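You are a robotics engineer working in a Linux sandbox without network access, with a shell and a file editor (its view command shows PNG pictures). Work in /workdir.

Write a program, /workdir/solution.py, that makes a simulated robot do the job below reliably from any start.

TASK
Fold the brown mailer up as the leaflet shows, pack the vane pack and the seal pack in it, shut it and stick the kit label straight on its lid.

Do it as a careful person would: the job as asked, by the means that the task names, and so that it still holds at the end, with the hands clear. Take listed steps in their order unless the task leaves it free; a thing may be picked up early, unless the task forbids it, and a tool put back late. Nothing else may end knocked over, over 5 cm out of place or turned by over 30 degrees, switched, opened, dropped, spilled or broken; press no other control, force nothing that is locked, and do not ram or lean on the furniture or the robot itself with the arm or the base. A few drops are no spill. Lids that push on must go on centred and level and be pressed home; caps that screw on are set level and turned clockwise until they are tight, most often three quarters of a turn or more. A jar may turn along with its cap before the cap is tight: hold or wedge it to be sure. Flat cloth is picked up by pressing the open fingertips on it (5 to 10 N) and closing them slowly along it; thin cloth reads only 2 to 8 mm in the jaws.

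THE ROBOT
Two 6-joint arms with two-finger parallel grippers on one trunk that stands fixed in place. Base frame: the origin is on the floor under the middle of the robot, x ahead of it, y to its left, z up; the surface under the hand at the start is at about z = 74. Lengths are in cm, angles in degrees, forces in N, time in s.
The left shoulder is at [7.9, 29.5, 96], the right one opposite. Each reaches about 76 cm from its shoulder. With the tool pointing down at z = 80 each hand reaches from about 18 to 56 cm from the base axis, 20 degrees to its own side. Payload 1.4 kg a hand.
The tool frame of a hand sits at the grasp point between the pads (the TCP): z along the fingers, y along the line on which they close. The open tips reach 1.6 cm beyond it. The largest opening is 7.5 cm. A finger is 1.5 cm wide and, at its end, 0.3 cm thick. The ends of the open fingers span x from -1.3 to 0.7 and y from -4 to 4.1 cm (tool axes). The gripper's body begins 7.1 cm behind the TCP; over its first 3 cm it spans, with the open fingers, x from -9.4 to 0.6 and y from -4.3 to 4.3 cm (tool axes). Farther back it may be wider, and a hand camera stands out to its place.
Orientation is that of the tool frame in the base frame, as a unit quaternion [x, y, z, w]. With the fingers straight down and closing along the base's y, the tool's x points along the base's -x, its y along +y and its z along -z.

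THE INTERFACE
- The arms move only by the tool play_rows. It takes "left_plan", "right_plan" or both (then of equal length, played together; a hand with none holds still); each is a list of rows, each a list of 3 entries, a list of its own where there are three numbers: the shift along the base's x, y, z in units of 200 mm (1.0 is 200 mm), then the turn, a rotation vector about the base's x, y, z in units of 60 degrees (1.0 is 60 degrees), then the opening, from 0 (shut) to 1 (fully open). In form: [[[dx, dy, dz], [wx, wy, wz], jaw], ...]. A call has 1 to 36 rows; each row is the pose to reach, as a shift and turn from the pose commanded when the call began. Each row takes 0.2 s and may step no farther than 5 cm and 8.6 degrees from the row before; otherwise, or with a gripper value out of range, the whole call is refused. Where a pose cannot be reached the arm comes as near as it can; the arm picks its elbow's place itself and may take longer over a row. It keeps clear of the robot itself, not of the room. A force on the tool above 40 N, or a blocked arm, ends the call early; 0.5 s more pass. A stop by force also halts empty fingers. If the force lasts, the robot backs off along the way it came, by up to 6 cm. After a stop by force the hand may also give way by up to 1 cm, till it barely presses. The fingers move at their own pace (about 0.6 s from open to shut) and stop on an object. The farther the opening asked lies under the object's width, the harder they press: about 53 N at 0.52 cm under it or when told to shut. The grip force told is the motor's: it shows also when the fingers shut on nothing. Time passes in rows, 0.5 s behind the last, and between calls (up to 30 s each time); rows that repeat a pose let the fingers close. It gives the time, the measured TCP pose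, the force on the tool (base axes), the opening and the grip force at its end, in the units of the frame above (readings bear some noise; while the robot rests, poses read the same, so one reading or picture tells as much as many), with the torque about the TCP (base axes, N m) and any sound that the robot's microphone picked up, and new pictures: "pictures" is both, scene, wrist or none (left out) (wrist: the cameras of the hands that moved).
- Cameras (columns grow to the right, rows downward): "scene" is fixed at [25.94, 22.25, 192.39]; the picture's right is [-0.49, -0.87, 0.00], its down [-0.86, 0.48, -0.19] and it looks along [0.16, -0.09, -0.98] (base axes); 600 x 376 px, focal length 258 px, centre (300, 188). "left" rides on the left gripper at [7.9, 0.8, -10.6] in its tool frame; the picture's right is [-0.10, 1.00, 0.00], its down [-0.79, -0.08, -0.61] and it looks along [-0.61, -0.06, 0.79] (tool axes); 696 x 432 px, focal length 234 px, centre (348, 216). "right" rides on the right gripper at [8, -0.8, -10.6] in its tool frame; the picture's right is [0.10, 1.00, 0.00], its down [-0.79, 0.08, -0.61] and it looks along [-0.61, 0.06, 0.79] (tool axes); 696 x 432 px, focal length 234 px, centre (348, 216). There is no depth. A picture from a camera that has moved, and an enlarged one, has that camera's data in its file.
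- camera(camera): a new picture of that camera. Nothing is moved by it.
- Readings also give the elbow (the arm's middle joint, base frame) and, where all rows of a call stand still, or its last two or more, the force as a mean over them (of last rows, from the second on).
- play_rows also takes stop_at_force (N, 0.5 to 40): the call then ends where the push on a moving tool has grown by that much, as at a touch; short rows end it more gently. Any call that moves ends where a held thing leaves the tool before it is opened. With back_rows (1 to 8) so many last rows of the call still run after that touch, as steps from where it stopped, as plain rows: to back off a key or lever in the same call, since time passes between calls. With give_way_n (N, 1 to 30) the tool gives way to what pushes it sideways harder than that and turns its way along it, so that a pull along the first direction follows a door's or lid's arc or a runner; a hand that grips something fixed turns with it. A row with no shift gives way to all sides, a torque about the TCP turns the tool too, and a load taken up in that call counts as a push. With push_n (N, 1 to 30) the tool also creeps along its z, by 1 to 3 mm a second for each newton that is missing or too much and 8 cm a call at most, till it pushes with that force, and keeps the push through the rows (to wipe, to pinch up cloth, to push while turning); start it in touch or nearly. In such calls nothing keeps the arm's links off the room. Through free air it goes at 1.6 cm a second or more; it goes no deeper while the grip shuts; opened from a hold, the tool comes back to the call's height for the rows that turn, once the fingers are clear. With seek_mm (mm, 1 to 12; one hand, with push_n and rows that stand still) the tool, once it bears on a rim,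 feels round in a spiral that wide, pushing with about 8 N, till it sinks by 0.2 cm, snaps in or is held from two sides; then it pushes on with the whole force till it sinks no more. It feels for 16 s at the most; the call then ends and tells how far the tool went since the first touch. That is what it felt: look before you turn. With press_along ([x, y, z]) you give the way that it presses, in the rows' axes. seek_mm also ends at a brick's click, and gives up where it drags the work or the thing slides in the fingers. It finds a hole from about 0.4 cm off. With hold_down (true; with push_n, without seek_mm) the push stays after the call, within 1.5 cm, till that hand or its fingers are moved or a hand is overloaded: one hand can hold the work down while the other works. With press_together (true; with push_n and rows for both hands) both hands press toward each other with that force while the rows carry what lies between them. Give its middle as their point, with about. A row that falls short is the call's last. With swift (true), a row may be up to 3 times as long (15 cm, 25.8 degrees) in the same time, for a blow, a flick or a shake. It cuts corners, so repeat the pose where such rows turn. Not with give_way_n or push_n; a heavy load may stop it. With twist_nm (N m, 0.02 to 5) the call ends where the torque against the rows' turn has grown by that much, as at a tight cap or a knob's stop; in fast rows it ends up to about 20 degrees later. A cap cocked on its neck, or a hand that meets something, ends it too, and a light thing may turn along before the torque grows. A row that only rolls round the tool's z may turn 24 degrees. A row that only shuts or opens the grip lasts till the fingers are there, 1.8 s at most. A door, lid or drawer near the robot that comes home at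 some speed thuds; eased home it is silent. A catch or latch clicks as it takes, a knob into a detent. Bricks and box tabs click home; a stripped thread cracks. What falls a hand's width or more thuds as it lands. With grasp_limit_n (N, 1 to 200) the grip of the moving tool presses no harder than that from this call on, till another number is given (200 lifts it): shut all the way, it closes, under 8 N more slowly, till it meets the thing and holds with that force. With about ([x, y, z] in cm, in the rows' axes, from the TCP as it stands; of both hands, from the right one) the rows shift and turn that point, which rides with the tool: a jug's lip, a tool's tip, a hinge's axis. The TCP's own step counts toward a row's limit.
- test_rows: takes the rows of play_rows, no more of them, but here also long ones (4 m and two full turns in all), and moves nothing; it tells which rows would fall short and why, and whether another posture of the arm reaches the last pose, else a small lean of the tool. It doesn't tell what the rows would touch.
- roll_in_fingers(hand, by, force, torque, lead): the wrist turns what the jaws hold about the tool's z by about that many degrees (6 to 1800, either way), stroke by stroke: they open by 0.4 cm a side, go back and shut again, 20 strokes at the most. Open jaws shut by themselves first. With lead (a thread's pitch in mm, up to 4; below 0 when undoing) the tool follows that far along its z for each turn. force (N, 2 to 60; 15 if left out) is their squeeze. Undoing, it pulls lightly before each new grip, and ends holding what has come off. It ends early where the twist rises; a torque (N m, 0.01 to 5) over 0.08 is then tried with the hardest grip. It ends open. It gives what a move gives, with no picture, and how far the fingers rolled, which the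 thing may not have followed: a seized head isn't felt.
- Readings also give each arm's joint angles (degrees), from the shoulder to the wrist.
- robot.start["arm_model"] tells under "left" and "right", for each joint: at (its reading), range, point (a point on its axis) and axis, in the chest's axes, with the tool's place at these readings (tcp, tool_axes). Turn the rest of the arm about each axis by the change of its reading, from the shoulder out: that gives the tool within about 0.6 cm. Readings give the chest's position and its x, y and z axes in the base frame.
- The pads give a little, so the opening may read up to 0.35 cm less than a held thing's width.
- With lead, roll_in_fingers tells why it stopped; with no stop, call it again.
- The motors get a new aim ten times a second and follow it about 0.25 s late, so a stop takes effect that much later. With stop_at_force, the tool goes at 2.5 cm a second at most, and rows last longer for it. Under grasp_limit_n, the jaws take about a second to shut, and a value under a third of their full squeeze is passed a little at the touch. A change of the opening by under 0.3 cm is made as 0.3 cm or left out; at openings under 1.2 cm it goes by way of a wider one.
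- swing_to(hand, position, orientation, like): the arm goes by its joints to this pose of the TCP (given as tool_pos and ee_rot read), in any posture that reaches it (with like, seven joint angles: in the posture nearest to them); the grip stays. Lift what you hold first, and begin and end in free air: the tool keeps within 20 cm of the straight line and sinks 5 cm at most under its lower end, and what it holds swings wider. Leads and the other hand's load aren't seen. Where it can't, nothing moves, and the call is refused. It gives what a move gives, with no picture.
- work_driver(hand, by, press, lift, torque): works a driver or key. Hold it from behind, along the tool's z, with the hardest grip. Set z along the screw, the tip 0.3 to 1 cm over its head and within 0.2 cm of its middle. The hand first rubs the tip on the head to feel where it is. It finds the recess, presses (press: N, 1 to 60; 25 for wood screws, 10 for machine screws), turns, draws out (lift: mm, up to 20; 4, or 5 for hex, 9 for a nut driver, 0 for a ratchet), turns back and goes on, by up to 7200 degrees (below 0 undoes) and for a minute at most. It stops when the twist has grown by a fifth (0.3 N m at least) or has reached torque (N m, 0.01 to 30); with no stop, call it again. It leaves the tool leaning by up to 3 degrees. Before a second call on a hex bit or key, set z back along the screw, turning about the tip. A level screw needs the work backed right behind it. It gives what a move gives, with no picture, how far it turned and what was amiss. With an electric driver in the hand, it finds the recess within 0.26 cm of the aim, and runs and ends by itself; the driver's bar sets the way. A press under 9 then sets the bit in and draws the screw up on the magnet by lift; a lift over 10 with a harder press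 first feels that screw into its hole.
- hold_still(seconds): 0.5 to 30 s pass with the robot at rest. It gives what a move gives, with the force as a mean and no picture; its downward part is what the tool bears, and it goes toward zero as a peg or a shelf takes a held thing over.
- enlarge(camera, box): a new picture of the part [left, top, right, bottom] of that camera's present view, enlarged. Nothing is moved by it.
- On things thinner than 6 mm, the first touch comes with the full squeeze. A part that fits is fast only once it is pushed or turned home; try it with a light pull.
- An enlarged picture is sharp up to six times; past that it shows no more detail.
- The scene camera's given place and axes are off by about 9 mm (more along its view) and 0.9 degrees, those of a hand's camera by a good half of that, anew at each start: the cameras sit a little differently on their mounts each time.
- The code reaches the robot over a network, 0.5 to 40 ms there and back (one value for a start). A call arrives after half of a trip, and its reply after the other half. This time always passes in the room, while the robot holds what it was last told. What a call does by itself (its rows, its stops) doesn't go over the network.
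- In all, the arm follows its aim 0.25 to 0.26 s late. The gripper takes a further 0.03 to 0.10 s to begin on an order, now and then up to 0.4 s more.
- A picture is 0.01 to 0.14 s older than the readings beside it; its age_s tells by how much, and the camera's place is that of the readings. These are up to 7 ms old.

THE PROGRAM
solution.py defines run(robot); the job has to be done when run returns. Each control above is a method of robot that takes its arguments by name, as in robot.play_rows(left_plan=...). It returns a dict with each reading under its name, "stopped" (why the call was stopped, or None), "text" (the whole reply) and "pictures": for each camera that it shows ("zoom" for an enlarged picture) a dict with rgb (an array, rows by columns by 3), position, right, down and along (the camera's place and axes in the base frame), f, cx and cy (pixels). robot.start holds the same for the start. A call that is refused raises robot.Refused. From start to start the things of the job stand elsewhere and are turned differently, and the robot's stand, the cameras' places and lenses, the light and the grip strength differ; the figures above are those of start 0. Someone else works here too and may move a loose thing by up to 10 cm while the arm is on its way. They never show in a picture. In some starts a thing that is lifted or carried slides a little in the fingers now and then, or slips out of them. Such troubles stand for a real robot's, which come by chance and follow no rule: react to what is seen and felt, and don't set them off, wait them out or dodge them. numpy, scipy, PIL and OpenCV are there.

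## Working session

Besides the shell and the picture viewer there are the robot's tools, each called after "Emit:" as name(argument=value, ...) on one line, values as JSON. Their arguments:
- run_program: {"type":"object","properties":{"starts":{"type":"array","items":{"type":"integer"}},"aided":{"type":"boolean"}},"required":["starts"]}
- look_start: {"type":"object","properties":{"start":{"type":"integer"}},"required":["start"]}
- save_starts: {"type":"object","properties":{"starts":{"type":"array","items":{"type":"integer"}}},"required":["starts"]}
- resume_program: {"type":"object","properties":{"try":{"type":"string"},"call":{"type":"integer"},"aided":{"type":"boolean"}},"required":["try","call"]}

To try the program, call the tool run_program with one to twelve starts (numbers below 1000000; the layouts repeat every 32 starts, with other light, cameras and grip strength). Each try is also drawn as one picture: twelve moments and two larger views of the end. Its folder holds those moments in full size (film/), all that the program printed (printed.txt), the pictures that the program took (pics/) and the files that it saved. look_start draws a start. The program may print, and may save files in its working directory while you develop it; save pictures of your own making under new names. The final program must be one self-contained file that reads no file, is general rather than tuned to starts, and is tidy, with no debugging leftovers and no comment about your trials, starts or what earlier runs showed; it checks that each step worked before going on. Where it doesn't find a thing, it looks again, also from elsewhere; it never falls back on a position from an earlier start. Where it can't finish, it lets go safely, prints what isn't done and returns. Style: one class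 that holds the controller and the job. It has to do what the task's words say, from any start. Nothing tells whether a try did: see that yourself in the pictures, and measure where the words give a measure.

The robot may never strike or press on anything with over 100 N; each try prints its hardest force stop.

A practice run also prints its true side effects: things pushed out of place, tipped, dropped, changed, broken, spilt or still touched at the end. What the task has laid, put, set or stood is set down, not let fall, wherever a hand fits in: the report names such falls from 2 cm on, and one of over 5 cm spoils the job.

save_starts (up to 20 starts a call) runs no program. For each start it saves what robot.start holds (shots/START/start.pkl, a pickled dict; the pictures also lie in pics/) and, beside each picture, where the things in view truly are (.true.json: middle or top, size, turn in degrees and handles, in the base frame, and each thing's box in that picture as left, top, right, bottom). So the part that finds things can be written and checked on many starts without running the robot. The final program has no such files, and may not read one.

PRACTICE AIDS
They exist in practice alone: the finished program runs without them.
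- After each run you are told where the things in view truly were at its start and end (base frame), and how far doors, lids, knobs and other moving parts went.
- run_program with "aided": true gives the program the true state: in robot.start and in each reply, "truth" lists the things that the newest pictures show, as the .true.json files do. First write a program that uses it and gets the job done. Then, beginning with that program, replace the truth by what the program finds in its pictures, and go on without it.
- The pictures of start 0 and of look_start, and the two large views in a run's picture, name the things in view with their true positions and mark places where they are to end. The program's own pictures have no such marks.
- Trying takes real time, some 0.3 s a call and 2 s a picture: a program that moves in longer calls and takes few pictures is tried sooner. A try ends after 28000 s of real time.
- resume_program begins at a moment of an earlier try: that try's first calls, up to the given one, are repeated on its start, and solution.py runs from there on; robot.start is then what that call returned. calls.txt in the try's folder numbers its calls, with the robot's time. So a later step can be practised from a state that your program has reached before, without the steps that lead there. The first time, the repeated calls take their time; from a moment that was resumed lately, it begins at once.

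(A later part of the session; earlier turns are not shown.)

```bash
cd /workdir && ls && wc -l src/*.py && cat src/a_head.py src/b_motion.py
```

```text
dev
dump.py
ed.py
geo.py
m.png
mk.py
mk.sh
mont.py
o.sh
pics
runs
shots
solution.py
src
start0
  150 src/a_head.py
  288 src/b_motion.py
  226 src/c_vision.py
  111 src/d_things.py
  186 src/e_slide.py
   81 src/f_packs.py
  304 src/g_fold.py
   27 src/h_shut.py
   67 src/harness.py
 1440 total
"""Fold a roll-end mailer, pack two packs in it, shut it and label it, with two soft arms.

Lengths are in cm, angles in degrees and forces in N. Box axes: x along the front wall, y from the
front wall toward the lid, z up, with the origin on the table under the middle of the bottom.
"""
import re
from collections import namedtuple
from copy import deepcopy
from itertools import product

import cv2
import numpy as np
from scipy.ndimage import distance_transform_edt, map_coordinates, minimum_filter
from scipy.sparse.csgraph import dijkstra
from scipy.spatial import KDTree
from scipy.spatial.transform import Rotation

TABLE = 74.0
CARD = 0.3
HANDS = ('left', 'right')
SIDE = {'left': 1, 'right': -1}
OTHER = {'left': 'right', 'right': 'left'}
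DOWN = np.diag([-1.0, 1.0, -1.0])
UP = np.array([0.0, 0.0, 1.0])

PACKS = {'seal pack': (7.0, 5.2, 1.7), 'vane pack': (5.8, 4.6, 1.8)}
LABEL = (10.0, 7.6, 7.5)
FEEDER = (12.0, 11.8, 7.5)
ROOM_CORNER, ROOM_SIZE = np.array([0, -70, TABLE]), (90, 145, 40)

# The arm: links from the shoulder outward, joint limits, stiffness (N m / rad) and the lag by friction.
SHOULDER, UPPER_ARM, FOREARM = (2.0, 0, 0), (0, 0, 26.4), (-6.0, 0, 24.5)
WRIST, GRIPPER = (0, 0, 7.39), (4.39, 0, 16.63)
JOINT_LOW = np.array([-140, -88, 24, -88, -88, -118])
JOINT_HIGH = np.array([140, 118, 175, 88, 88, 118])
STIFFNESS = np.array([80.0, 80, 80, 12, 14, 10])
FRICTION = np.array([0.15, 0.33, 0.2, 0.28, 0.19, 0.21])
USUAL_POSTURE = np.array([0.0, 30, 100, 50, 0, 0])
JAW_SPAN = 7.5
FINGER_END = 1.6

# Balls (x, y, z, radius; tool axes) that enclose a finger and the rest of a hand.
FINGER_BALLS = np.array([(0, 0, 0.8, 0.8), (-1.2, 0, -2, 1.7), (-3, 0, -5, 2.7)])
HAND_BALLS = np.array([(-2.5, 0, -10, 4.3), (-6.5, 0, -10, 4.3), (8, 0, -10.6, 2.5), (3.5, 0, -12, 2),
                       (-4.4, 0, -16.6, 5)])

# A place for a hand: TCP, tool axes, opening (0 to 1) and the force that the fingertip exerts.
Pose = namedtuple('Pose', 'point axes jaw force')

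# A panel of the flat blank: the panel it hangs on, a point of its crease, the direction from the
# crease to its free edge, and its outline.
Panel = namedtuple('Panel', 'parent crease outward outline')


def blank_panels():
    """The panels of the mailer, each after the one that it hangs on."""
    def both(half):
        return half + [(-x, y) for x, y in half[::-1]]

    panels = {
        'bottom': Panel(None, None, None, both([(9.8, -6.15), (9.8, 6.15)])),
        'front': Panel('bottom', (0, -6.15), (0, -1),
                       both([(0.4, -11.6), (1.1, -12.65), (9.5, -12.65), (9.5, -6.15)])),
        'back': Panel('bottom', (0, 6.15), (0, 1), both([(9.5, 6.15), (9.5, 12.65)])),
        'lid': Panel('back', (0, 12.65), (0, 1), both([(8.7, 12.65), (8.7, 24.6)])),
        'flap': Panel('lid', (0, 24.6), (0, 1), both([(8.2, 24.6), (8.2, 28.2), (7.55, 29.75), (6.0, 30.4)])),
    }
    ear = [(9.5, 6.4), (14.85, 6.4), (15.25, 6.85), (15.25, 10.85), (12.7, 12.2), (9.5, 12.4)]
    wing = [(8.7, 12.85), (9.9, 13.25), (11.4, 14.05), (12.8, 15.6), (14.25, 17.85), (14.25, 21.9), (8.7, 23.9)]
    for side, sign in SIDE.items():
        for name, parent, outline in (
                ('front ear', 'front', [(x, -y) for x, y in ear]),
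                ('back ear', 'back', ear),
                ('wing', 'lid', wing),
                ('outer', 'bottom', [(9.8, -6.27), (16.32, -6.27), (16.32, 6.27), (9.8, 6.27)]),
                ('top', side + ' outer', [(16.32, -5.87), (17, -5.87), (17, 5.87), (16.32, 5.87)]),
                ('inner', side + ' top', [(17, -5.85), (23.3, -5.55), (23.3, 5.55), (17, 5.85)])):
            outline = [(-sign * x, y) for x, y in outline]
            panels[f'{side} {name}'] = Panel(parent, (outline[0][0], 0), (-sign, 0), outline)
    return panels


PANELS = blank_panels()

# Where a fingertip can take the card along (right half): near a panel's corner the table rubs least.
PRESS_SPOTS = ((7, -3.5), (7, 3.5), (7.8, -10.7), (7.8, 10.7), (7, 14.5), (12.4, -9), (12.4, 9), (14, -4), (14, 4))

# How the hand stands while it swings a front or a back ear: at the ear's angles, its roll, its lean outward and to the back.
EAR_POSES = {-1: ((0, 90, 150), (0, 0, 0), (50, 52, 54), (0, -3, 0)),
             1: ((-20, 60, 100, 150), (-10, -10, -10, 0), (54, 52, 45, 30), (-12, -25, -35, -45))}


def lineage(name):
    """A panel and all those between it and the bottom."""
    return [name] + lineage(PANELS[name].parent) if PANELS[name].parent else []


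def turn(x=0.0, y=0.0, z=0.0):
    """The rotation matrix of a rotation vector."""
    return cv2.Rodrigues(np.radians([x, y, z], dtype=float))[0]


def turn_of(matrix):
    """The rotation vector of a rotation matrix."""
    return np.degrees(Rotation.from_matrix(matrix).as_rotvec())


def wrap(angle, period=360):
    return (angle + period / 2) % period - period / 2


def heading(vector):
    return np.degrees(np.arctan2(vector[1], vector[0]))


def polar(angle, length=1.0):
    return length * np.array([np.cos(np.radians(angle)), np.sin(np.radians(angle))])


def tool_axes(roll=0.0, lean=(0, 0)):
    """Fingers down and rolled about the vertical, then the hand's body leant toward (x, y)."""
    return turn(-lean[1], lean[0]) @ turn(z=roll) @ DOWN


class MailerJob:
    """The controller of the two arms, the vision, and the steps of the job."""

    def __init__(self, robot):
        self.robot = robot
        self.readings = robot.start
        chest = np.array(robot.start['chest position'], float)
        self.mount = {hand: chest + (6, 30 * SIDE[hand], 0) for hand in HANDS}
        # What is estimated from pictures: the box's (x, y, yaw), each crease's angle, the scene camera's
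        # error, and for each arm its joint offsets, base shift and camera error.
        self.model = {name: np.zeros(1) for name in PANELS}
        self.model.update(box=np.array([40.0, 0, 0]), scene=np.zeros(6), left=np.zeros(15), right=np.zeros(15))
        self.sent = {hand: self.read_pose(hand) for hand in HANDS}
        self.goal = {hand: Pose(*self.sent[hand], self.opening(hand) / JAW_SPAN, np.zeros(3)) for hand in HANDS}
        self.slack = {hand: np.zeros(6) for hand in HANDS}
        self.sag = {hand: np.zeros(6) for hand in HANDS}
        self.aim = {hand: self.inverse(hand, *self.sent[hand]) for hand in HANDS}
        self.edges = self.edge_samples()
        self.surface = self.surface_samples()
        self.spread = {}
        self.things = {}
        self.backdrop = np.zeros(ROOM_SIZE[:2], bool)
        self.rehearsal = None
        self.table_tint = 1.0
        self.map_room()

    # ------------------------------------------------------------------ kinematics

    def forward(self, hand, joints):
        """The TCP and tool axes of a posture, and a point and the axis of each joint."""
        swivel = turn(z=joints[0])
        upper, fore, link = (swivel @ turn(y=pitch) for pitch in np.cumsum(joints[1:4]))
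        shoulder = self.mount[hand] + swivel @ SHOULDER
        elbow = shoulder + upper @ UPPER_ARM
        wrist = elbow + fore @ FOREARM
        centre = wrist + link @ WRIST
        axes = link @ turn(x=joints[4]) @ turn(z=joints[5])
        pivots = np.array([self.mount[hand], shoulder, elbow, wrist, centre, centre])
        spindles = np.array([UP, swivel[:, 1], swivel[:, 1], swivel[:, 1], link[:, 0], axes[:, 2]])
        return centre + axes @ GRIPPER, axes, pivots, spindles

    def inverse(self, hand, point, axes):
        """The posture that puts the tool at a pose; the arm is stretched if that is too far."""
        centre = point - axes @ GRIPPER - self.mount[hand]
        swivel = heading(centre)
        local = turn(z=-swivel) @ axes
        pitch = heading((local[2, 2], local[0, 2])) % 360
        swing = -np.degrees(np.arcsin(np.clip(local[1, 2], -1, 1)))
        roll = heading((turn(y=pitch) @ turn(x=swing)).T @ local[:, 0])
        wrist = np.array([centre[2], np.hypot(*centre[:2]) - SHOULDER[0]]) - polar(pitch, WRIST[2])
        upper, fore = np.linalg.norm(UPPER_ARM), np.linalg.norm(FOREARM)
        bend = np.degrees(np.arccos(np.clip((wrist @ wrist - upper ** 2 - fore ** 2) / (2 * upper * fore), -1, 1)))
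        shoulder = heading(wrist) - heading(polar(bend, fore) + (upper, 0))
        elbow = bend - heading((FOREARM[2], FOREARM[0]))
        return np.array([swivel, shoulder, elbow, pitch - shoulder - elbow, swing, roll])

    def base_shift(self, hand):
        """The shift of an arm's base that goes with its estimated joint offsets."""
        offsets, shift = self.model[hand][:6], self.model[hand][6:9]
        return shift + self.forward(hand, USUAL_POSTURE)[0] - self.forward(hand, USUAL_POSTURE + offsets)[0]

    def true_pose(self, hand, point, axes):
        """Where the tool truly is when the motors read this pose."""
        point, axes = self.forward(hand, self.inverse(hand, point, axes) + self.model[hand][:6])[:2]
        return point + self.base_shift(hand), axes

    def posture(self, hand, pose):
        """The joint aims that put the tool truly at a pose while the fingertip exerts its force."""
        joints = self.inverse(hand, pose.point - self.base_shift(hand), pose.axes)
        point, axes, pivots, spindles = self.forward(hand, joints)
        torques = np.cross(spindles, point + FINGER_END * axes[:, 2] - pivots) @ pose.force / 100
        return joints - self.model[hand][:6] + np.degrees(torques / STIFFNESS)

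    def margin(self, hand, pose):
        """How many degrees the nearest joint stays off its limit at a pose; below 0 is out of reach."""
        joints = self.posture(hand, pose)
        return min((joints - JOINT_LOW).min(), (JOINT_HIGH - joints).min())

    def balls(self, hand, pose):
        """The centres and radii of balls that enclose a hand, its wrist motor and its forearm at a pose."""
        spread = np.array([0, pose.jaw * JAW_SPAN / 2, 0, 0])
        balls = np.vstack([FINGER_BALLS + spread, FINGER_BALLS - spread, HAND_BALLS])
        pivots, spindles = self.forward(hand, self.inverse(hand, pose.point, pose.axes))[2:]
        motor, forearm = pivots[4] - 6.3 * spindles[4], np.linspace(pivots[3], pivots[2], 4)[:3]
        return np.vstack([pose.point + balls[:, :3] @ pose.axes.T, motor, forearm]), np.r_[balls[:, 3], 3.8, [4.5] * 3]

    @staticmethod
    def gap(first, second):
        """The room between two sets of balls."""
        return (np.linalg.norm(first[0][:, None] - second[0], axis=2) - first[1][:, None] - second[1]).min()

    def ease(self, hand, pose, card=None):
        """How well a pose can be taken, in cm: the least of its joint margin / 3 and its room to other things.

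        `card` is a tree of points of the mailer that the hand has to keep clear of, too.
        """
        centres, radii = self.balls(hand, pose)
        room = self.room_at(centres)
        if card is not None:
            room = np.minimum(room, card.query(centres)[0])
        return min(self.margin(hand, pose) / 3, (room - radii).min())

    # ------------------------------------------------------------------ readings and poses

    def read_pose(self, hand):
        return (np.array(self.readings[hand + '_tool_pos'], float),
                Rotation.from_quat(self.readings[hand + '_ee_rot']).as_matrix())

    def opening(self, hand):
        return self.readings[hand + '_grip_width']

    def fingertip(self, hand):
        """The true place of the point midway between the ends of the fingers."""
        point, axes = self.true_pose(hand, *self.read_pose(hand))
        return point + FINGER_END * axes[:, 2]

    def box_frame(self):
        x, y, yaw = self.model['box']
        return np.array([x, y, TABLE]), turn(z=yaw)

    def in_box(self, point):
        origin, axes = self.box_frame()
        return (point - origin) @ axes

    @staticmethod
    def pose(tip, axes, jaw=0.0, force=(0, 0, 0), on=(0, 0)):
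        """The pose that brings the point `on` (tool x, y) at the fingers' end to `tip`."""
        return Pose(np.asarray(tip, float) - axes @ (*on, FINGER_END), axes, jaw, np.asarray(force, float))

    @staticmethod
    def tip_of(pose):
        return pose.point + FINGER_END * pose.axes[:, 2]

    def box_pose(self, tip, roll=0.0, lean=(0, 0), jaw=0.0, force=(0, 0, 0), on=(0, 0)):
        """A pose given in the box's axes."""
        origin, axes = self.box_frame()
        return self.pose(origin + axes @ tip, axes @ tool_axes(roll, lean), jaw, axes @ force, on)

    def carried(self, pose, box):
        """The pose that lies as this one does to the box, once the box is at (x, y, yaw)."""
        origin, axes = self.box_frame()
        spin = turn(z=box[2]) @ axes.T
        return Pose((*box[:2], TABLE) + spin @ (pose.point - origin), spin @ pose.axes, pose.jaw, spin @ pose.force)

    @staticmethod
    def shifted(pose, shift):
        """The pose moved by a shift, and exerting no force."""
        return pose._replace(point=pose.point + shift, force=np.zeros(3))

    # ------------------------------------------------------------------ motion

    def move(self, step=3.0, dwell=0, **paths):
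        """Lead one or both hands along straight lines through lists of poses, `step` cm a row at most."""
        paths = {hand: [path] if isinstance(path, Pose) else path for hand, path in paths.items()}
        if self.rehearsal is not None:
            self.rehearsal += [(hand, pose) for hand, path in paths.items() for pose in path]
            self.goal.update({hand: path[-1] for hand, path in paths.items()})
            return
        rows = {hand: [self.goal[hand]] for hand in paths}
        for index in range(max(map(len, paths.values()))):
            legs = {hand: (rows[hand][-1], path[min(index, len(path) - 1)]) for hand, path in paths.items()}
            swings = {hand: turn_of(end.axes @ start.axes.T) for hand, (start, end) in legs.items()}
            count = max(max(np.linalg.norm(end.point - start.point) / step,
                            np.linalg.norm(swings[hand]) / min(7.0, 3 + 3 * step),
                            np.linalg.norm(end.force - start.force) / (3 + 4 * step),
                            1) for hand, (start, end) in legs.items())
            for share in np.linspace(0, 1, int(np.ceil(count - 1e-6)) + 1)[1:]:
                for hand, (start, end) in legs.items():
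                    rows[hand].append(Pose(start.point + share * (end.point - start.point),
                                           turn(*share * swings[hand]) @ start.axes,
                                           start.jaw + share * (end.jaw - start.jaw),
                                           start.force + share * (end.force - start.force)))
        self.play({hand: poses[1:] + poses[-1:] * dwell for hand, poses in rows.items()})

    def play(self, rows, **options):
        """Send true poses to the motors, in as many calls as they need."""
        if min(self.margin(hand, poses[-1]) for hand, poses in rows.items()) < -4:
            raise RuntimeError('a pose is out of reach')
        aims = {hand: [self.motor_aim(hand, pose) for pose in poses] for hand, poses in rows.items()}
        while any(aims.values()):
            aims = self.spaced(aims)
            plans = {hand: [[((point - self.sent[hand][0]) / 20).tolist(),
                             (turn_of(axes @ self.sent[hand][1].T) / 60).tolist(), float(np.clip(jaw, 0, 1))]
                            for point, axes, jaw in aims[hand][:36]] for hand in aims}
            count = min(next((index for index, row in enumerate(plan) if np.linalg.norm(row[1]) > 2.7), len(plan))
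                        for plan in plans.values())
            self.readings = self.robot.play_rows(**{hand + '_plan': plan[:count] for hand, plan in plans.items()}, **options)
            stop = self.readings['stopped']
            if stop and 'left the tool' in stop:
                count = max(int(re.search(r'row (\d+)', stop).group(1)) - 1, 0)
                self.sent = {hand: self.read_pose(hand) for hand in HANDS}
            elif stop or 'out of reach' in self.readings['text']:
                self.stand_where_stopped()
                raise RuntimeError(f'a move was cut short ({stop or "out of reach"})')
            else:
                self.sent.update({hand: aims[hand][count - 1][:2] for hand in aims})
            aims = {hand: aims[hand][count:] for hand in aims}
        self.goal.update({hand: poses[-1] for hand, poses in rows.items()})

    def motor_aim(self, hand, pose):
        """What to command next for a pose: each joint is led by its friction, in the way that it moves."""
        joints = self.posture(hand, pose) + self.sag[hand]
        self.slack[hand] = np.clip(self.slack[hand] + 2 * (joints - self.aim[hand]), -FRICTION, FRICTION)
        self.aim[hand] = joints
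        return *self.forward(hand, np.clip(joints + self.slack[hand], JOINT_LOW, JOINT_HIGH))[:2], pose.jaw

    def trim(self, *hands):
        """In free air, make up for what the joints' readings still lack."""
        if self.rehearsal is not None:
            return
        self.wait(0.5)
        for hand in hands:
            lack = self.posture(hand, self.goal[hand]) - self.inverse(hand, *self.read_pose(hand))
            self.sag[hand] = np.clip(self.sag[hand] + lack, -1, 1)
        self.move(dwell=1, **{hand: self.goal[hand] for hand in hands})

    def spaced(self, aims):
        """The same aims, with rows put in wherever one would step too far."""
        rows = {hand: [(*self.sent[hand], self.goal[hand].jaw)] for hand in aims}
        for ends in zip(*aims.values()):
            legs = [(rows[hand][-1], end, turn_of(end[1] @ rows[hand][-1][1].T)) for hand, end in zip(aims, ends)]
            count = 1 + int(max(max(np.linalg.norm(end[0] - start[0]) / 4.8, np.linalg.norm(swing) / 8.3)
                                for start, end, swing in legs))
            for share in np.arange(1, count + 1) / count:
                for hand, (start, end, swing) in zip(aims, legs):
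                    rows[hand].append((start[0] + share * (end[0] - start[0]),
                                       turn(*share * swing) @ start[1], end[2]))
        return {hand: poses[1:] for hand, poses in rows.items()}

    def wait(self, seconds):
        if self.rehearsal is None:
            self.readings = self.robot.hold_still(seconds=seconds)

    def stand_where_stopped(self):
        """After a stop the robot takes the measured poses as the commanded ones; so does the program."""
        for hand in HANDS:
            self.sent[hand] = self.read_pose(hand)
            self.goal[hand] = Pose(*self.true_pose(hand, *self.sent[hand]), self.goal[hand].jaw, np.zeros(3))

    def route(self, hand, start, end, other, load=0.0):
        """The cost and the poses of the best way through free air; `other` is the other hand's balls.

        The way runs by the joints between places over or behind its two ends. `load` is the radius of a held thing.
        """
        def retreats(pose):
            shifts = [UP * height for height in (4, 10, 18, 27)] + [-pose.axes[:, 2] * way for way in (6, 14)]
            return [self.shifted(pose, shift) for shift in shifts]

        card = KDTree(self.card_points())
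        stops = [start, end, self.home(hand)] + retreats(start) + retreats(end)
        postures = [np.clip(self.inverse(hand, *stop[:2]), JOINT_LOW + 3, JOINT_HIGH - 3) for stop in stops]

        def leg(first, last):
            count = 1 + int(max(np.linalg.norm(stops[last].point - stops[first].point) / 3.5,
                                np.abs(postures[last] - postures[first]).max() / 12))
            jaw = max(start.jaw, end.jaw) if first and last != 1 else stops[int(first > 0)].jaw
            return [Pose(*self.forward(hand, joints)[:2], jaw, np.zeros(3))
                    for joints in np.linspace(postures[first], postures[last], count + 1)[1:]]

        def toll(pose):
            centres, radii = self.balls(hand, pose)
            centres, radii = np.vstack([centres, pose.point]), np.r_[radii, load]
            room = np.minimum.reduce([self.room_at(centres), card.query(centres)[0], centres[:, 2] - TABLE + 1.5])
            return 1 + max(3 - min((room - radii).min(), self.gap((centres, radii), other) - 3), 0) ** 3

        costs = np.array([[np.linalg.norm(last.point - first.point) / 4 + 1 for last in stops] for first in stops])
        legs = {}
        while True:
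            lengths, before = dijkstra(costs, indices=0, return_predecessors=True)
            way = [1]
            while way[0]:
                way.insert(0, before[way[0]])
            pairs = list(zip(way, way[1:]))
            if all(pair in legs for pair in pairs):
                return lengths[1], [pose for pair in pairs for pose in legs[pair]][:-1] + [end]
            for pair in set(pairs) - set(legs):
                legs[pair] = leg(*pair)
                costs[pair] = 1 + sum(map(toll, legs[pair]))

    def travel(self, load=0.0, **ends):
        """Bring one or both hands to poses in free air, clear of each other and of all things."""
        if self.rehearsal is not None:
            self.move(**ends)
            return
        options = []
        for order in dict.fromkeys((tuple(ends), tuple(ends)[::-1])):
            places, paths, total = dict(self.goal), {}, 0
            for hand in order:
                other = OTHER[hand]
                cost, paths[hand] = self.route(hand, places[hand], ends[hand], self.balls(other, places[other]), load)
                places[hand], total = ends[hand], total + cost
            options.append((total, paths))
        paths = min(options, key=lambda option: option[0])[1]
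        self.sag.update({hand: np.zeros(6) for hand in ends})
        gaps = [self.gap(*(self.balls(hand, ([self.goal[hand]] + paths.get(hand, []))[:count + 1][-1]) for hand in HANDS))
                for count in range(1 + max(map(len, paths.values())))]
        if min(gaps) >= min(gaps[0], gaps[-1], 6):
            self.move(step=4.5, **paths)
        else:
            for hand, path in paths.items():
                self.move(step=4.5, **{hand: path})

    def home(self, hand):
        """The pose in which a hand is out of the scene camera's view of the work."""
        return self.pose((27, 44 * SIDE[hand], TABLE + 24), DOWN, self.goal[hand].jaw)

    def park(self, *hands):
        self.travel(**{hand: self.home(hand) for hand in hands or HANDS})

    def squeeze(self, hand, force=200):
        """Shut a hand's jaws where they are; from now on they press with this force at most."""
        self.goal[hand] = self.goal[hand]._replace(jaw=0.0)
        if self.rehearsal is None:
            self.play({hand: [self.goal[hand]] * 4}, grasp_limit_n=force)
```

```bash
cd /workdir && cat src/c_vision.py src/d_things.py
```

```text
    # ------------------------------------------------------------------ cameras

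    def picture(self, camera, around=None, width=60.0):
        """A new picture; with `around`, an enlarged one that spans `width` cm about that point."""
        if camera in HANDS:
            self.wait(0.5)
        picture = self.prepared(camera, self.robot.camera(camera=camera)['pictures'][camera])
        if around is None:
            return picture
        size = np.array(picture['rgb'].shape[1::-1])
        (middle,), (depth,) = self.project(picture, [around])
        half = size / 2 * np.clip(picture['f'] * width / depth / size[1], 1 / 6, 1)
        middle = np.clip(middle, half, size - half)
        reply = self.robot.enlarge(camera=camera, box=[int(round(v)) for v in (*middle - half, *middle + half)])
        return self.prepared(camera, reply['pictures']['zoom'])

    def prepared(self, camera, picture):
        """The picture with what the fits need: its source, the hand's reading, and how brown it is."""
        colour = cv2.GaussianBlur(picture['rgb'].astype(np.float32), (0, 0), 0.8)
        return dict(picture, camera=camera, colour=colour, light=colour.mean(2),
                    brown=colour[..., 0] - self.table_tint * colour[..., 2],
                    hand=self.read_pose(camera) if camera in HANDS else None)

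    def camera_pose(self, picture):
        """The corrected place and axes (right, down, along) of the camera that took a picture."""
        place = np.array(picture['position'], float)
        axes = np.column_stack([picture['right'], picture['down'], picture['along']])
        error = self.model[picture['camera']][-6:]
        if picture['hand']:
            read_point, read_axes = picture['hand']
            point, true_axes = self.true_pose(picture['camera'], read_point, read_axes)
            place, axes = point + true_axes @ read_axes.T @ (place - read_point), true_axes @ read_axes.T @ axes
        return place + axes @ error[:3], axes @ turn(*error[3:])

    def project(self, picture, points, camera=None):
        """The pixels and depths of points."""
        place, axes = camera or self.camera_pose(picture)
        local = (np.asarray(points, float) - place) @ axes
        depth = local[..., 2]
        return local[..., :2] / np.maximum(depth, 0.5)[..., None] * picture['f'] + (picture['cx'], picture['cy']), depth

    @staticmethod
    def sample(image, pixels):
        return map_coordinates(image, [pixels[..., 1] - 0.5, pixels[..., 0] - 0.5], order=1, mode='nearest')

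    def top_view(self, picture, corner, size, scale, height=0.0):
        """The picture laid on a level plane: rows run along x and columns along y, `scale` to the cm."""
        x, y = np.meshgrid(*(corner[i] + np.arange(int(size[i] * scale)) / scale for i in (0, 1)), indexing='ij')
        pixels, depth = self.project(picture, np.stack([x, y, np.full_like(x, TABLE + height)], -1))
        pixels = np.where(depth[..., None] > 1, pixels - 0.5, -9).astype(np.float32)
        return cv2.remap(picture['colour'], pixels[..., 0], pixels[..., 1], cv2.INTER_LINEAR)

    # ------------------------------------------------------------------ the model of the mailer

    @staticmethod
    def edge_samples():
        """Points along the edges of all panels, with the edges' directions and the panels' numbers."""
        points, directions, owners = [], [], []
        for number, panel in enumerate(PANELS.values()):
            corners = np.array([(x, y, 0.0) for x, y in panel.outline])
            for start, end in zip(corners, np.roll(corners, -1, 0)):
                length = np.linalg.norm(end - start)
                for along in np.arange(0.4, length - 0.3, 0.6):
                    points.append(start + (end - start) * along / length)
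                    directions.append((end - start) / length)
                    owners.append(number)
        return np.array(points), np.array(directions), np.array(owners)

    @staticmethod
    def surface_samples():
        """Points all over the panels, with the panels' numbers."""
        grid = np.stack(np.meshgrid(np.arange(-23.2, 23.3, 1.16), np.arange(-12.4, 30.4, 1.18)), -1).reshape(-1, 2)
        samples = [(x, y, CARD / 2, number) for number, panel in enumerate(PANELS.values()) for x, y in grid
                   if cv2.pointPolygonTest(np.float32(panel.outline), (x, y), False) >= 0]
        return np.array(samples)[:, :3], np.array(samples)[:, 3].astype(int)

    def panel_frames(self):
        """For each panel the rotation and the shift that take it from the flat blank to its place."""
        frames = {}
        for name, panel in PANELS.items():
            if panel.parent is None:
                frames[name] = self.box_frame()[::-1]
                continue
            axes, shift = frames[panel.parent]
            fold = turn(*self.model[name][0] * np.array([panel.outward[1], -panel.outward[0], 0]))
            crease = np.array([*panel.crease, CARD / 2])
            frames[name] = axes @ fold, shift + axes @ (crease - fold @ crease)
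        return np.array([frame[0] for frame in frames.values()]), np.array([frame[1] for frame in frames.values()])

    @staticmethod
    def placed(frames, points, owners):
        return np.einsum('nij,nj->ni', frames[0][owners], points) + frames[1][owners]

    def faces(self):
        """The corners of both faces of each panel, in the base frame."""
        return [np.array([(x, y, z) for x, y in panel.outline]) @ axes.T + shift
                for panel, axes, shift in zip(PANELS.values(), *self.panel_frames()) for z in (0, CARD)]

    def silhouette(self, picture):
        """The part of a picture that the model covers."""
        camera = self.camera_pose(picture)
        mask = np.zeros(picture['light'].shape, np.uint8)
        for corners in self.faces():
            rim = np.concatenate([np.linspace(a, b, 8) for a, b in zip(corners, np.roll(corners, -1, 0))])
            pixels, depth = self.project(picture, rim, camera)
            if (depth > 1).sum() > 2:
                cv2.fillPoly(mask, [np.round((pixels[depth > 1] - 0.5) * 8).astype(np.int32)], 1, shift=3)
        return mask

    def outline_matches(self, picture, reach, panels):
        """Points of the model's silhouette, each with the nearest edge from brown to not brown within `reach` cm."""
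        points, directions, owners = self.edges
        frames, camera, mask = self.panel_frames(), self.camera_pose(picture), self.silhouette(picture)
        under, over, ahead = (self.project(picture, self.placed(frames, points + shift, owners), camera)
                              for shift in (0, CARD * UP, 0.05 * directions))
        normal = (ahead[0] - under[0])[:, ::-1] * (1, -1)
        normal /= np.linalg.norm(normal, axis=1, keepdims=True) + 1e-9
        middle, thick = (under[0] + over[0]) / 2, ((over[0] - under[0]) * normal).sum(1)
        probe = normal * (2.5 + np.abs(thick) / 2)[:, None]
        outward = self.sample(mask, middle - probe).astype(int) - self.sample(mask, middle + probe)
        size = np.array(mask.shape[::-1])
        keep = (outward != 0) & (under[1] > 2) & (middle > 4).all(1) & (middle < size - 4).all(1)
        keep &= np.isin(np.array(list(PANELS))[owners], list(panels))
        upper = (thick * outward > 0)[keep, None]
        normal, depth = (normal * outward[:, None])[keep], under[1][keep]
        pixels = np.where(upper, over[0][keep], under[0][keep])
        scale = picture['f'] / depth
        steps = np.linspace(-1, 1, 41) * np.clip(reach * scale, 2.5, 60)[:, None]
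        line = pixels[:, None] + steps[..., None] * normal[:, None]
        gap = normal[:, None] * np.maximum(1.5, steps[:, -1:] / 12)[..., None]
        inside, outside = self.sample(picture['brown'], line - gap), self.sample(picture['brown'], line + gap)
        light = self.sample(picture['light'], line + 2 * gap)
        drop = (inside - outside) * (outside < 0.6 * inside) * (light > 0.3 * np.median(picture['light']))
        best = (drop * (1 - 0.4 * np.linspace(-1, 1, 41) ** 2)).argmax(1)
        peak = drop[np.arange(len(best)), best]
        weight = np.maximum(drop - 0.6 * peak[:, None], 0) * (np.abs(np.arange(41) - best[:, None]) < 12) + 1e-9
        offset = (weight * steps).sum(1) / weight.sum(1)
        found = peak > 9
        return dict(points=(points[keep] + upper * CARD * UP)[found], owners=owners[keep][found],
                    seen=(pixels + offset[:, None] * normal)[found], normal=normal[found], scale=scale[found])

    def fit(self, pictures, free, reaches=(1.5, 0.8, 0.4), panels=PANELS):
        """Adjust the parts of the model named in `free`, each with its spread, to the outlines in the pictures.

        Returns the number of matched outline points of each panel that end within 2 mm.
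        """
        spread = np.concatenate([np.broadcast_to(value, self.model[name].shape) for name, value in free.items()])
        prior = np.concatenate([self.model[name] for name in free])
        cuts = np.cumsum([len(self.model[name]) for name in free])[:-1]

        def misses(change):
            self.model.update(zip(free, np.split(prior + change * spread, cuts)))
            frames = self.panel_frames()
            return np.concatenate([
                ((self.project(picture, self.placed(frames, match['points'], match['owners']))[0] - match['seen'])
                 * match['normal']).sum(1) / match['scale'] for picture, match in zip(pictures, matches)])

        change = np.zeros(len(prior))
        for reach in reaches:
            matches = [self.outline_matches(picture, reach, panels) for picture in pictures]
            miss = misses(change)
            slopes = np.column_stack([misses(change + nudge) - miss for nudge in 1e-3 * np.eye(len(prior))]) / 1e-3
            step = np.zeros(len(prior))
            for tolerance in reach * np.array([0.6, 0.4, 0.3, 0.2, 0.2, 0.2]):
                weight = (1 + ((miss + slopes @ step) / tolerance) ** 2) ** -1.5 / (0.25 + 0.3 * reach) ** 2
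                step = -np.linalg.solve(slopes.T @ (slopes * weight[:, None]) + np.eye(len(prior)),
                                        slopes.T @ (weight * miss) + change)
            change += step
            miss = misses(change)
        owners = np.concatenate([match['owners'] for match in matches])
        return dict(zip(PANELS, np.bincount(owners[np.abs(miss) < 0.2], minlength=len(PANELS))))

    def search_box(self, picture, yaws):
        """Put the model, folded as it is, where it covers the brown of a scene picture best; return the share."""
        corner, size = np.array([-10, -70]), (110, 140)
        view = self.top_view(picture, corner, size, 1)
        light = view.mean(2)
        brown = view[..., 0] - self.table_tint * view[..., 2] > 0.16 * light + 3
        votes = np.where(brown, 1, -1.0 * (light > 0.5 * np.median(light))).astype(np.float32)
        camera, (x, y, _) = self.camera_pose(picture)[0], self.model['box']
        results = []
        for yaw in yaws:
            self.model['box'] = np.array([x, y, yaw])
            mask = np.zeros((73, 73), np.uint8)
            for corners in self.faces():
                shadow = camera + (corners - camera) * (camera[2] - TABLE) / (camera[2] - corners[:, 2:])
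                cv2.fillPoly(mask, [np.round((shadow[:, 1::-1] - (y, x) + 36) * 8).astype(np.int32)], 1, shift=3)
            template = 2.0 * mask - cv2.dilate(mask, np.ones((5, 5), np.uint8))
            scores = cv2.matchTemplate(np.pad(votes, 36), template.astype(np.float32), cv2.TM_CCORR)
            best = np.unravel_index(scores.argmax(), scores.shape)
            results.append((scores.max() / np.abs(template).sum(), *(corner + best), yaw))
        share, *box = max(results)
        self.model['box'] = np.array(box, float)
        return share

    def find_blank(self):
        """Find the flat blank in a scene picture, and return that picture."""
        picture = self.picture('scene')
        view = self.top_view(picture, (24, -50), (44, 110), 1).reshape(-1, 3)
        view = view[view.mean(1) > np.median(view.mean(1))]
        self.table_tint = float(np.median(view[:, 0] / view[:, 2]))
        self.model['box'] = np.array([40.0, 0, 0])
        if self.search_box(self.prepared('scene', picture), range(-180, 180, 4)) < 0.45:
            raise RuntimeError('the blank is not in view')
        picture = self.picture('scene', self.box_frame()[0] + self.box_frame()[1] @ (0, 7, 0), 62)
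        self.fit([picture], {'box': (3, 3, 5)}, (2.5, 1.2, 0.6))
        return picture

    def calibrate(self):
        """Estimate the errors of both arms and all cameras from pictures of the blank."""
        arm = np.r_[1, 1.5, 2, 4, 2, 2, [0.7] * 3, [0.4] * 3, [0.4] * 3]
        free = {'box': 3, 'scene': np.r_[0.6, 0.6, 1.0, [0.6] * 3], 'left': arm, 'right': arm}
        pictures = [self.find_blank()]
        middle = self.box_frame()[0] + self.box_frame()[1] @ (0, 5, 0)
        x, y = np.clip(middle[:2], (34, -6), (40, 6))
        for ahead, aside, height, roll, lean in ((-6, 17, 24, -25, (0, 0)), (-3, 13, 14, -85, (0, 0)),
                                                 (0, 12, 13, 0, (0, 40)), (4, 13, 13, -20, (-30, 10)),
                                                 (-2, 13, 14, 45, (0, 0)), (0, 22, 13, -60, (10, -15))):
            self.travel(**{hand: self.pose((x + ahead, y + side * aside, TABLE + height),
                                           tool_axes(side * roll, (lean[0], side * lean[1])), 1.0)
                           for hand, side in SIDE.items()})
            pictures += [self.picture(hand) for hand in HANDS]
            if len(pictures) == 3:
                self.fit(pictures, free, (5, 4, 3, 2, 1, 0.5))
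        return self.fit(pictures, free, (2, 1.2, 0.8, 0.5, 0.3))


    # ------------------------------------------------------------------ the other things

    def find_rectangle(self, picture, around, span, size, shade):
        """The (x, y, yaw) of the rectangle whose four edges show best in a `shade` of the picture, and how well.

        `size` is its length, width and height over the table; `span` is the side of the square searched.
        """
        middle, yaws = np.array(around[:2], float), np.arange(0, 180, 5)
        for scale, side in ((2.5, span + size[0]), (10, 1.3 * size[0] + 2)):
            corner = middle - side / 2
            view = shade(self.top_view(picture, corner, (side, side), scale, size[2]))
            view = cv2.morphologyEx(view, cv2.MORPH_CLOSE, np.ones((2 * int(0.25 * scale) + 3,) * 2, np.uint8))
            view = cv2.GaussianBlur(view, (0, 0), max(0.8, 0.12 * scale))
            slopes = np.stack(np.gradient(view), -1) * scale
            slopes /= np.hypot(np.linalg.norm(slopes, axis=2, keepdims=True), 0.25)
            half = int(0.7 * size[0] * scale)
            results = []
            for yaw in yaws:
                edges = []
                for quarter in range(4):
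                    normal, along = polar(yaw + 90 * quarter), polar(yaw + 90 * quarter + 90)
                    ends = [half + scale * (normal * size[quarter % 2] / 2 + along * end * size[1 - quarter % 2])
                            for end in (-0.42, 0.42)]
                    line = np.zeros((2 * half + 1,) * 2, np.uint8)
                    cv2.line(line, *(np.round(end[::-1] * 16).astype(int) for end in ends), 255, 1, cv2.LINE_AA, 4)
                    inward = -slopes @ normal - 0.5 * np.abs(slopes @ along)
                    edges.append(cv2.filter2D(inward, -1, line / line.sum()))
                scores = (np.min(edges, 0) + np.mean(edges, 0)) / 2
                best = np.unravel_index(scores.argmax(), scores.shape)
                results.append((scores.max(), *(corner + np.array(best) / scale), yaw))
            score, x, y, yaw = max(results)
            middle, yaws = np.array([x, y]), yaw + np.arange(-5, 5.1, 0.5)
        return np.array([x, y, yaw]), score

    @staticmethod
    def whiteness(view):
        return np.log(view[..., 0] + 20)

    @staticmethod
    def blueness(view):
        return np.clip((view[..., 2] - view[..., 0]) / 150, 0.1, None)

    def spot(self, name, picture, around, span):
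        """Note where a pack or the label lies, if it shows in the picture; return whether it does."""
        shade = self.blueness if name == 'vane pack' else self.whiteness
        place, score = self.find_rectangle(picture, around, span, PACKS.get(name, LABEL), shade)
        if score < 0.5:
            return False
        if name == 'label':
            view = self.top_view(picture, place[:2] - 11, (22, 22), 1, LABEL[2]).mean(2)
            dark = np.argwhere(view < 0.4 * np.percentile(view, 90)) - 11
            if len(dark) < 30:
                return False
            place[2] = wrap(place[2] + 180 * (dark.mean(0) @ polar(place[2]) < 0))
        self.things[name] = place
        self.map_room()
        return True

    def find(self, name):
        """Find a pack or the label: from above, and if need be with a hand's camera from several places."""
        hand = 'right' if name == 'label' else 'left'
        side = SIDE[hand]
        middle = np.array([44, 31 * side, TABLE])
        if self.spot(name, self.picture('scene', middle, 66), middle, 56):
            return
        for x, y, roll in ((27, 22, 20), (29, 46, -20), (40, 28, 0), (30, 34, 60)):
            self.travel(**{hand: self.pose((x, y * side, TABLE + 24), tool_axes(roll * side), 1.0)})
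            if any(self.spot(name, picture, middle, 56)
                   for picture in (self.picture(hand), self.picture('scene', middle, 66))):
                return
        raise RuntimeError(f'the {name} is not to be seen')

    def find_backdrop(self):
        """Mark what stands along the back of the table: all that lies behind the first edge seen there."""
        picture = self.picture('scene')
        masked = dict(picture, colour=self.silhouette(picture).astype(np.float32))
        view, known = (self.top_view(source, ROOM_CORNER, ROOM_SIZE, 1) for source in (picture, masked))
        edges = np.linalg.norm(np.gradient(view, axis=0), axis=2) > 0.07 * np.median(view)
        cells = np.moveaxis(np.indices(ROOM_SIZE[:2]), 0, -1) + ROOM_CORNER[:2]
        edges &= (distance_transform_edt(known < 0.5) > 2.5) & (cells[..., 0] > 56)
        for name, place in self.things.items():
            middle = place[:2] + polar(place[2], 3.3 * (name == 'label'))
            edges &= np.linalg.norm(cells - middle, axis=2) > (7 if name in PACKS else 13)
        edges = cv2.morphologyEx(edges.astype(np.uint8), cv2.MORPH_OPEN, np.ones((1, 3), np.uint8))
        self.backdrop = (np.cumsum(edges, 0) > 0) & (np.abs(cells[..., 1]) < 45)
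        self.map_room()

    def map_room(self):
        """Work out, for each cubic centimetre over the table, how far it is from all but the mailer."""
        cells = np.moveaxis(np.indices(ROOM_SIZE), 0, -1) + (*ROOM_CORNER[:2], 0)
        x, z = cells[..., 0], cells[..., 2]
        taken = self.backdrop[..., None] | ((x <= 7) & (z <= 25)) | ((x <= 18) & (z >= 6) & (z <= 17))
        for name, place in self.things.items():
            local = (cells - (*place[:2], 0)) @ turn(z=place[2])
            blocks = [(0, PACKS[name])] if name in PACKS else [(0, LABEL), (3.3, FEEDER)]
            for ahead, size in blocks:
                taken |= (np.abs(local - (ahead, 0, 0)) <= np.array(size) * (0.5, 0.5, 1) + 0.3).all(-1)
        self.room = distance_transform_edt(~taken) - distance_transform_edt(taken)

    def room_at(self, points):
        return map_coordinates(self.room, np.moveaxis(points - ROOM_CORNER, -1, 0), order=1, mode='nearest')

    def survey(self):
        """Find all things on the table."""
        self.park()
        self.calibrate()
        self.park()
        for name in (*PACKS, 'label'):
            self.find(name)
        self.find_backdrop()
```

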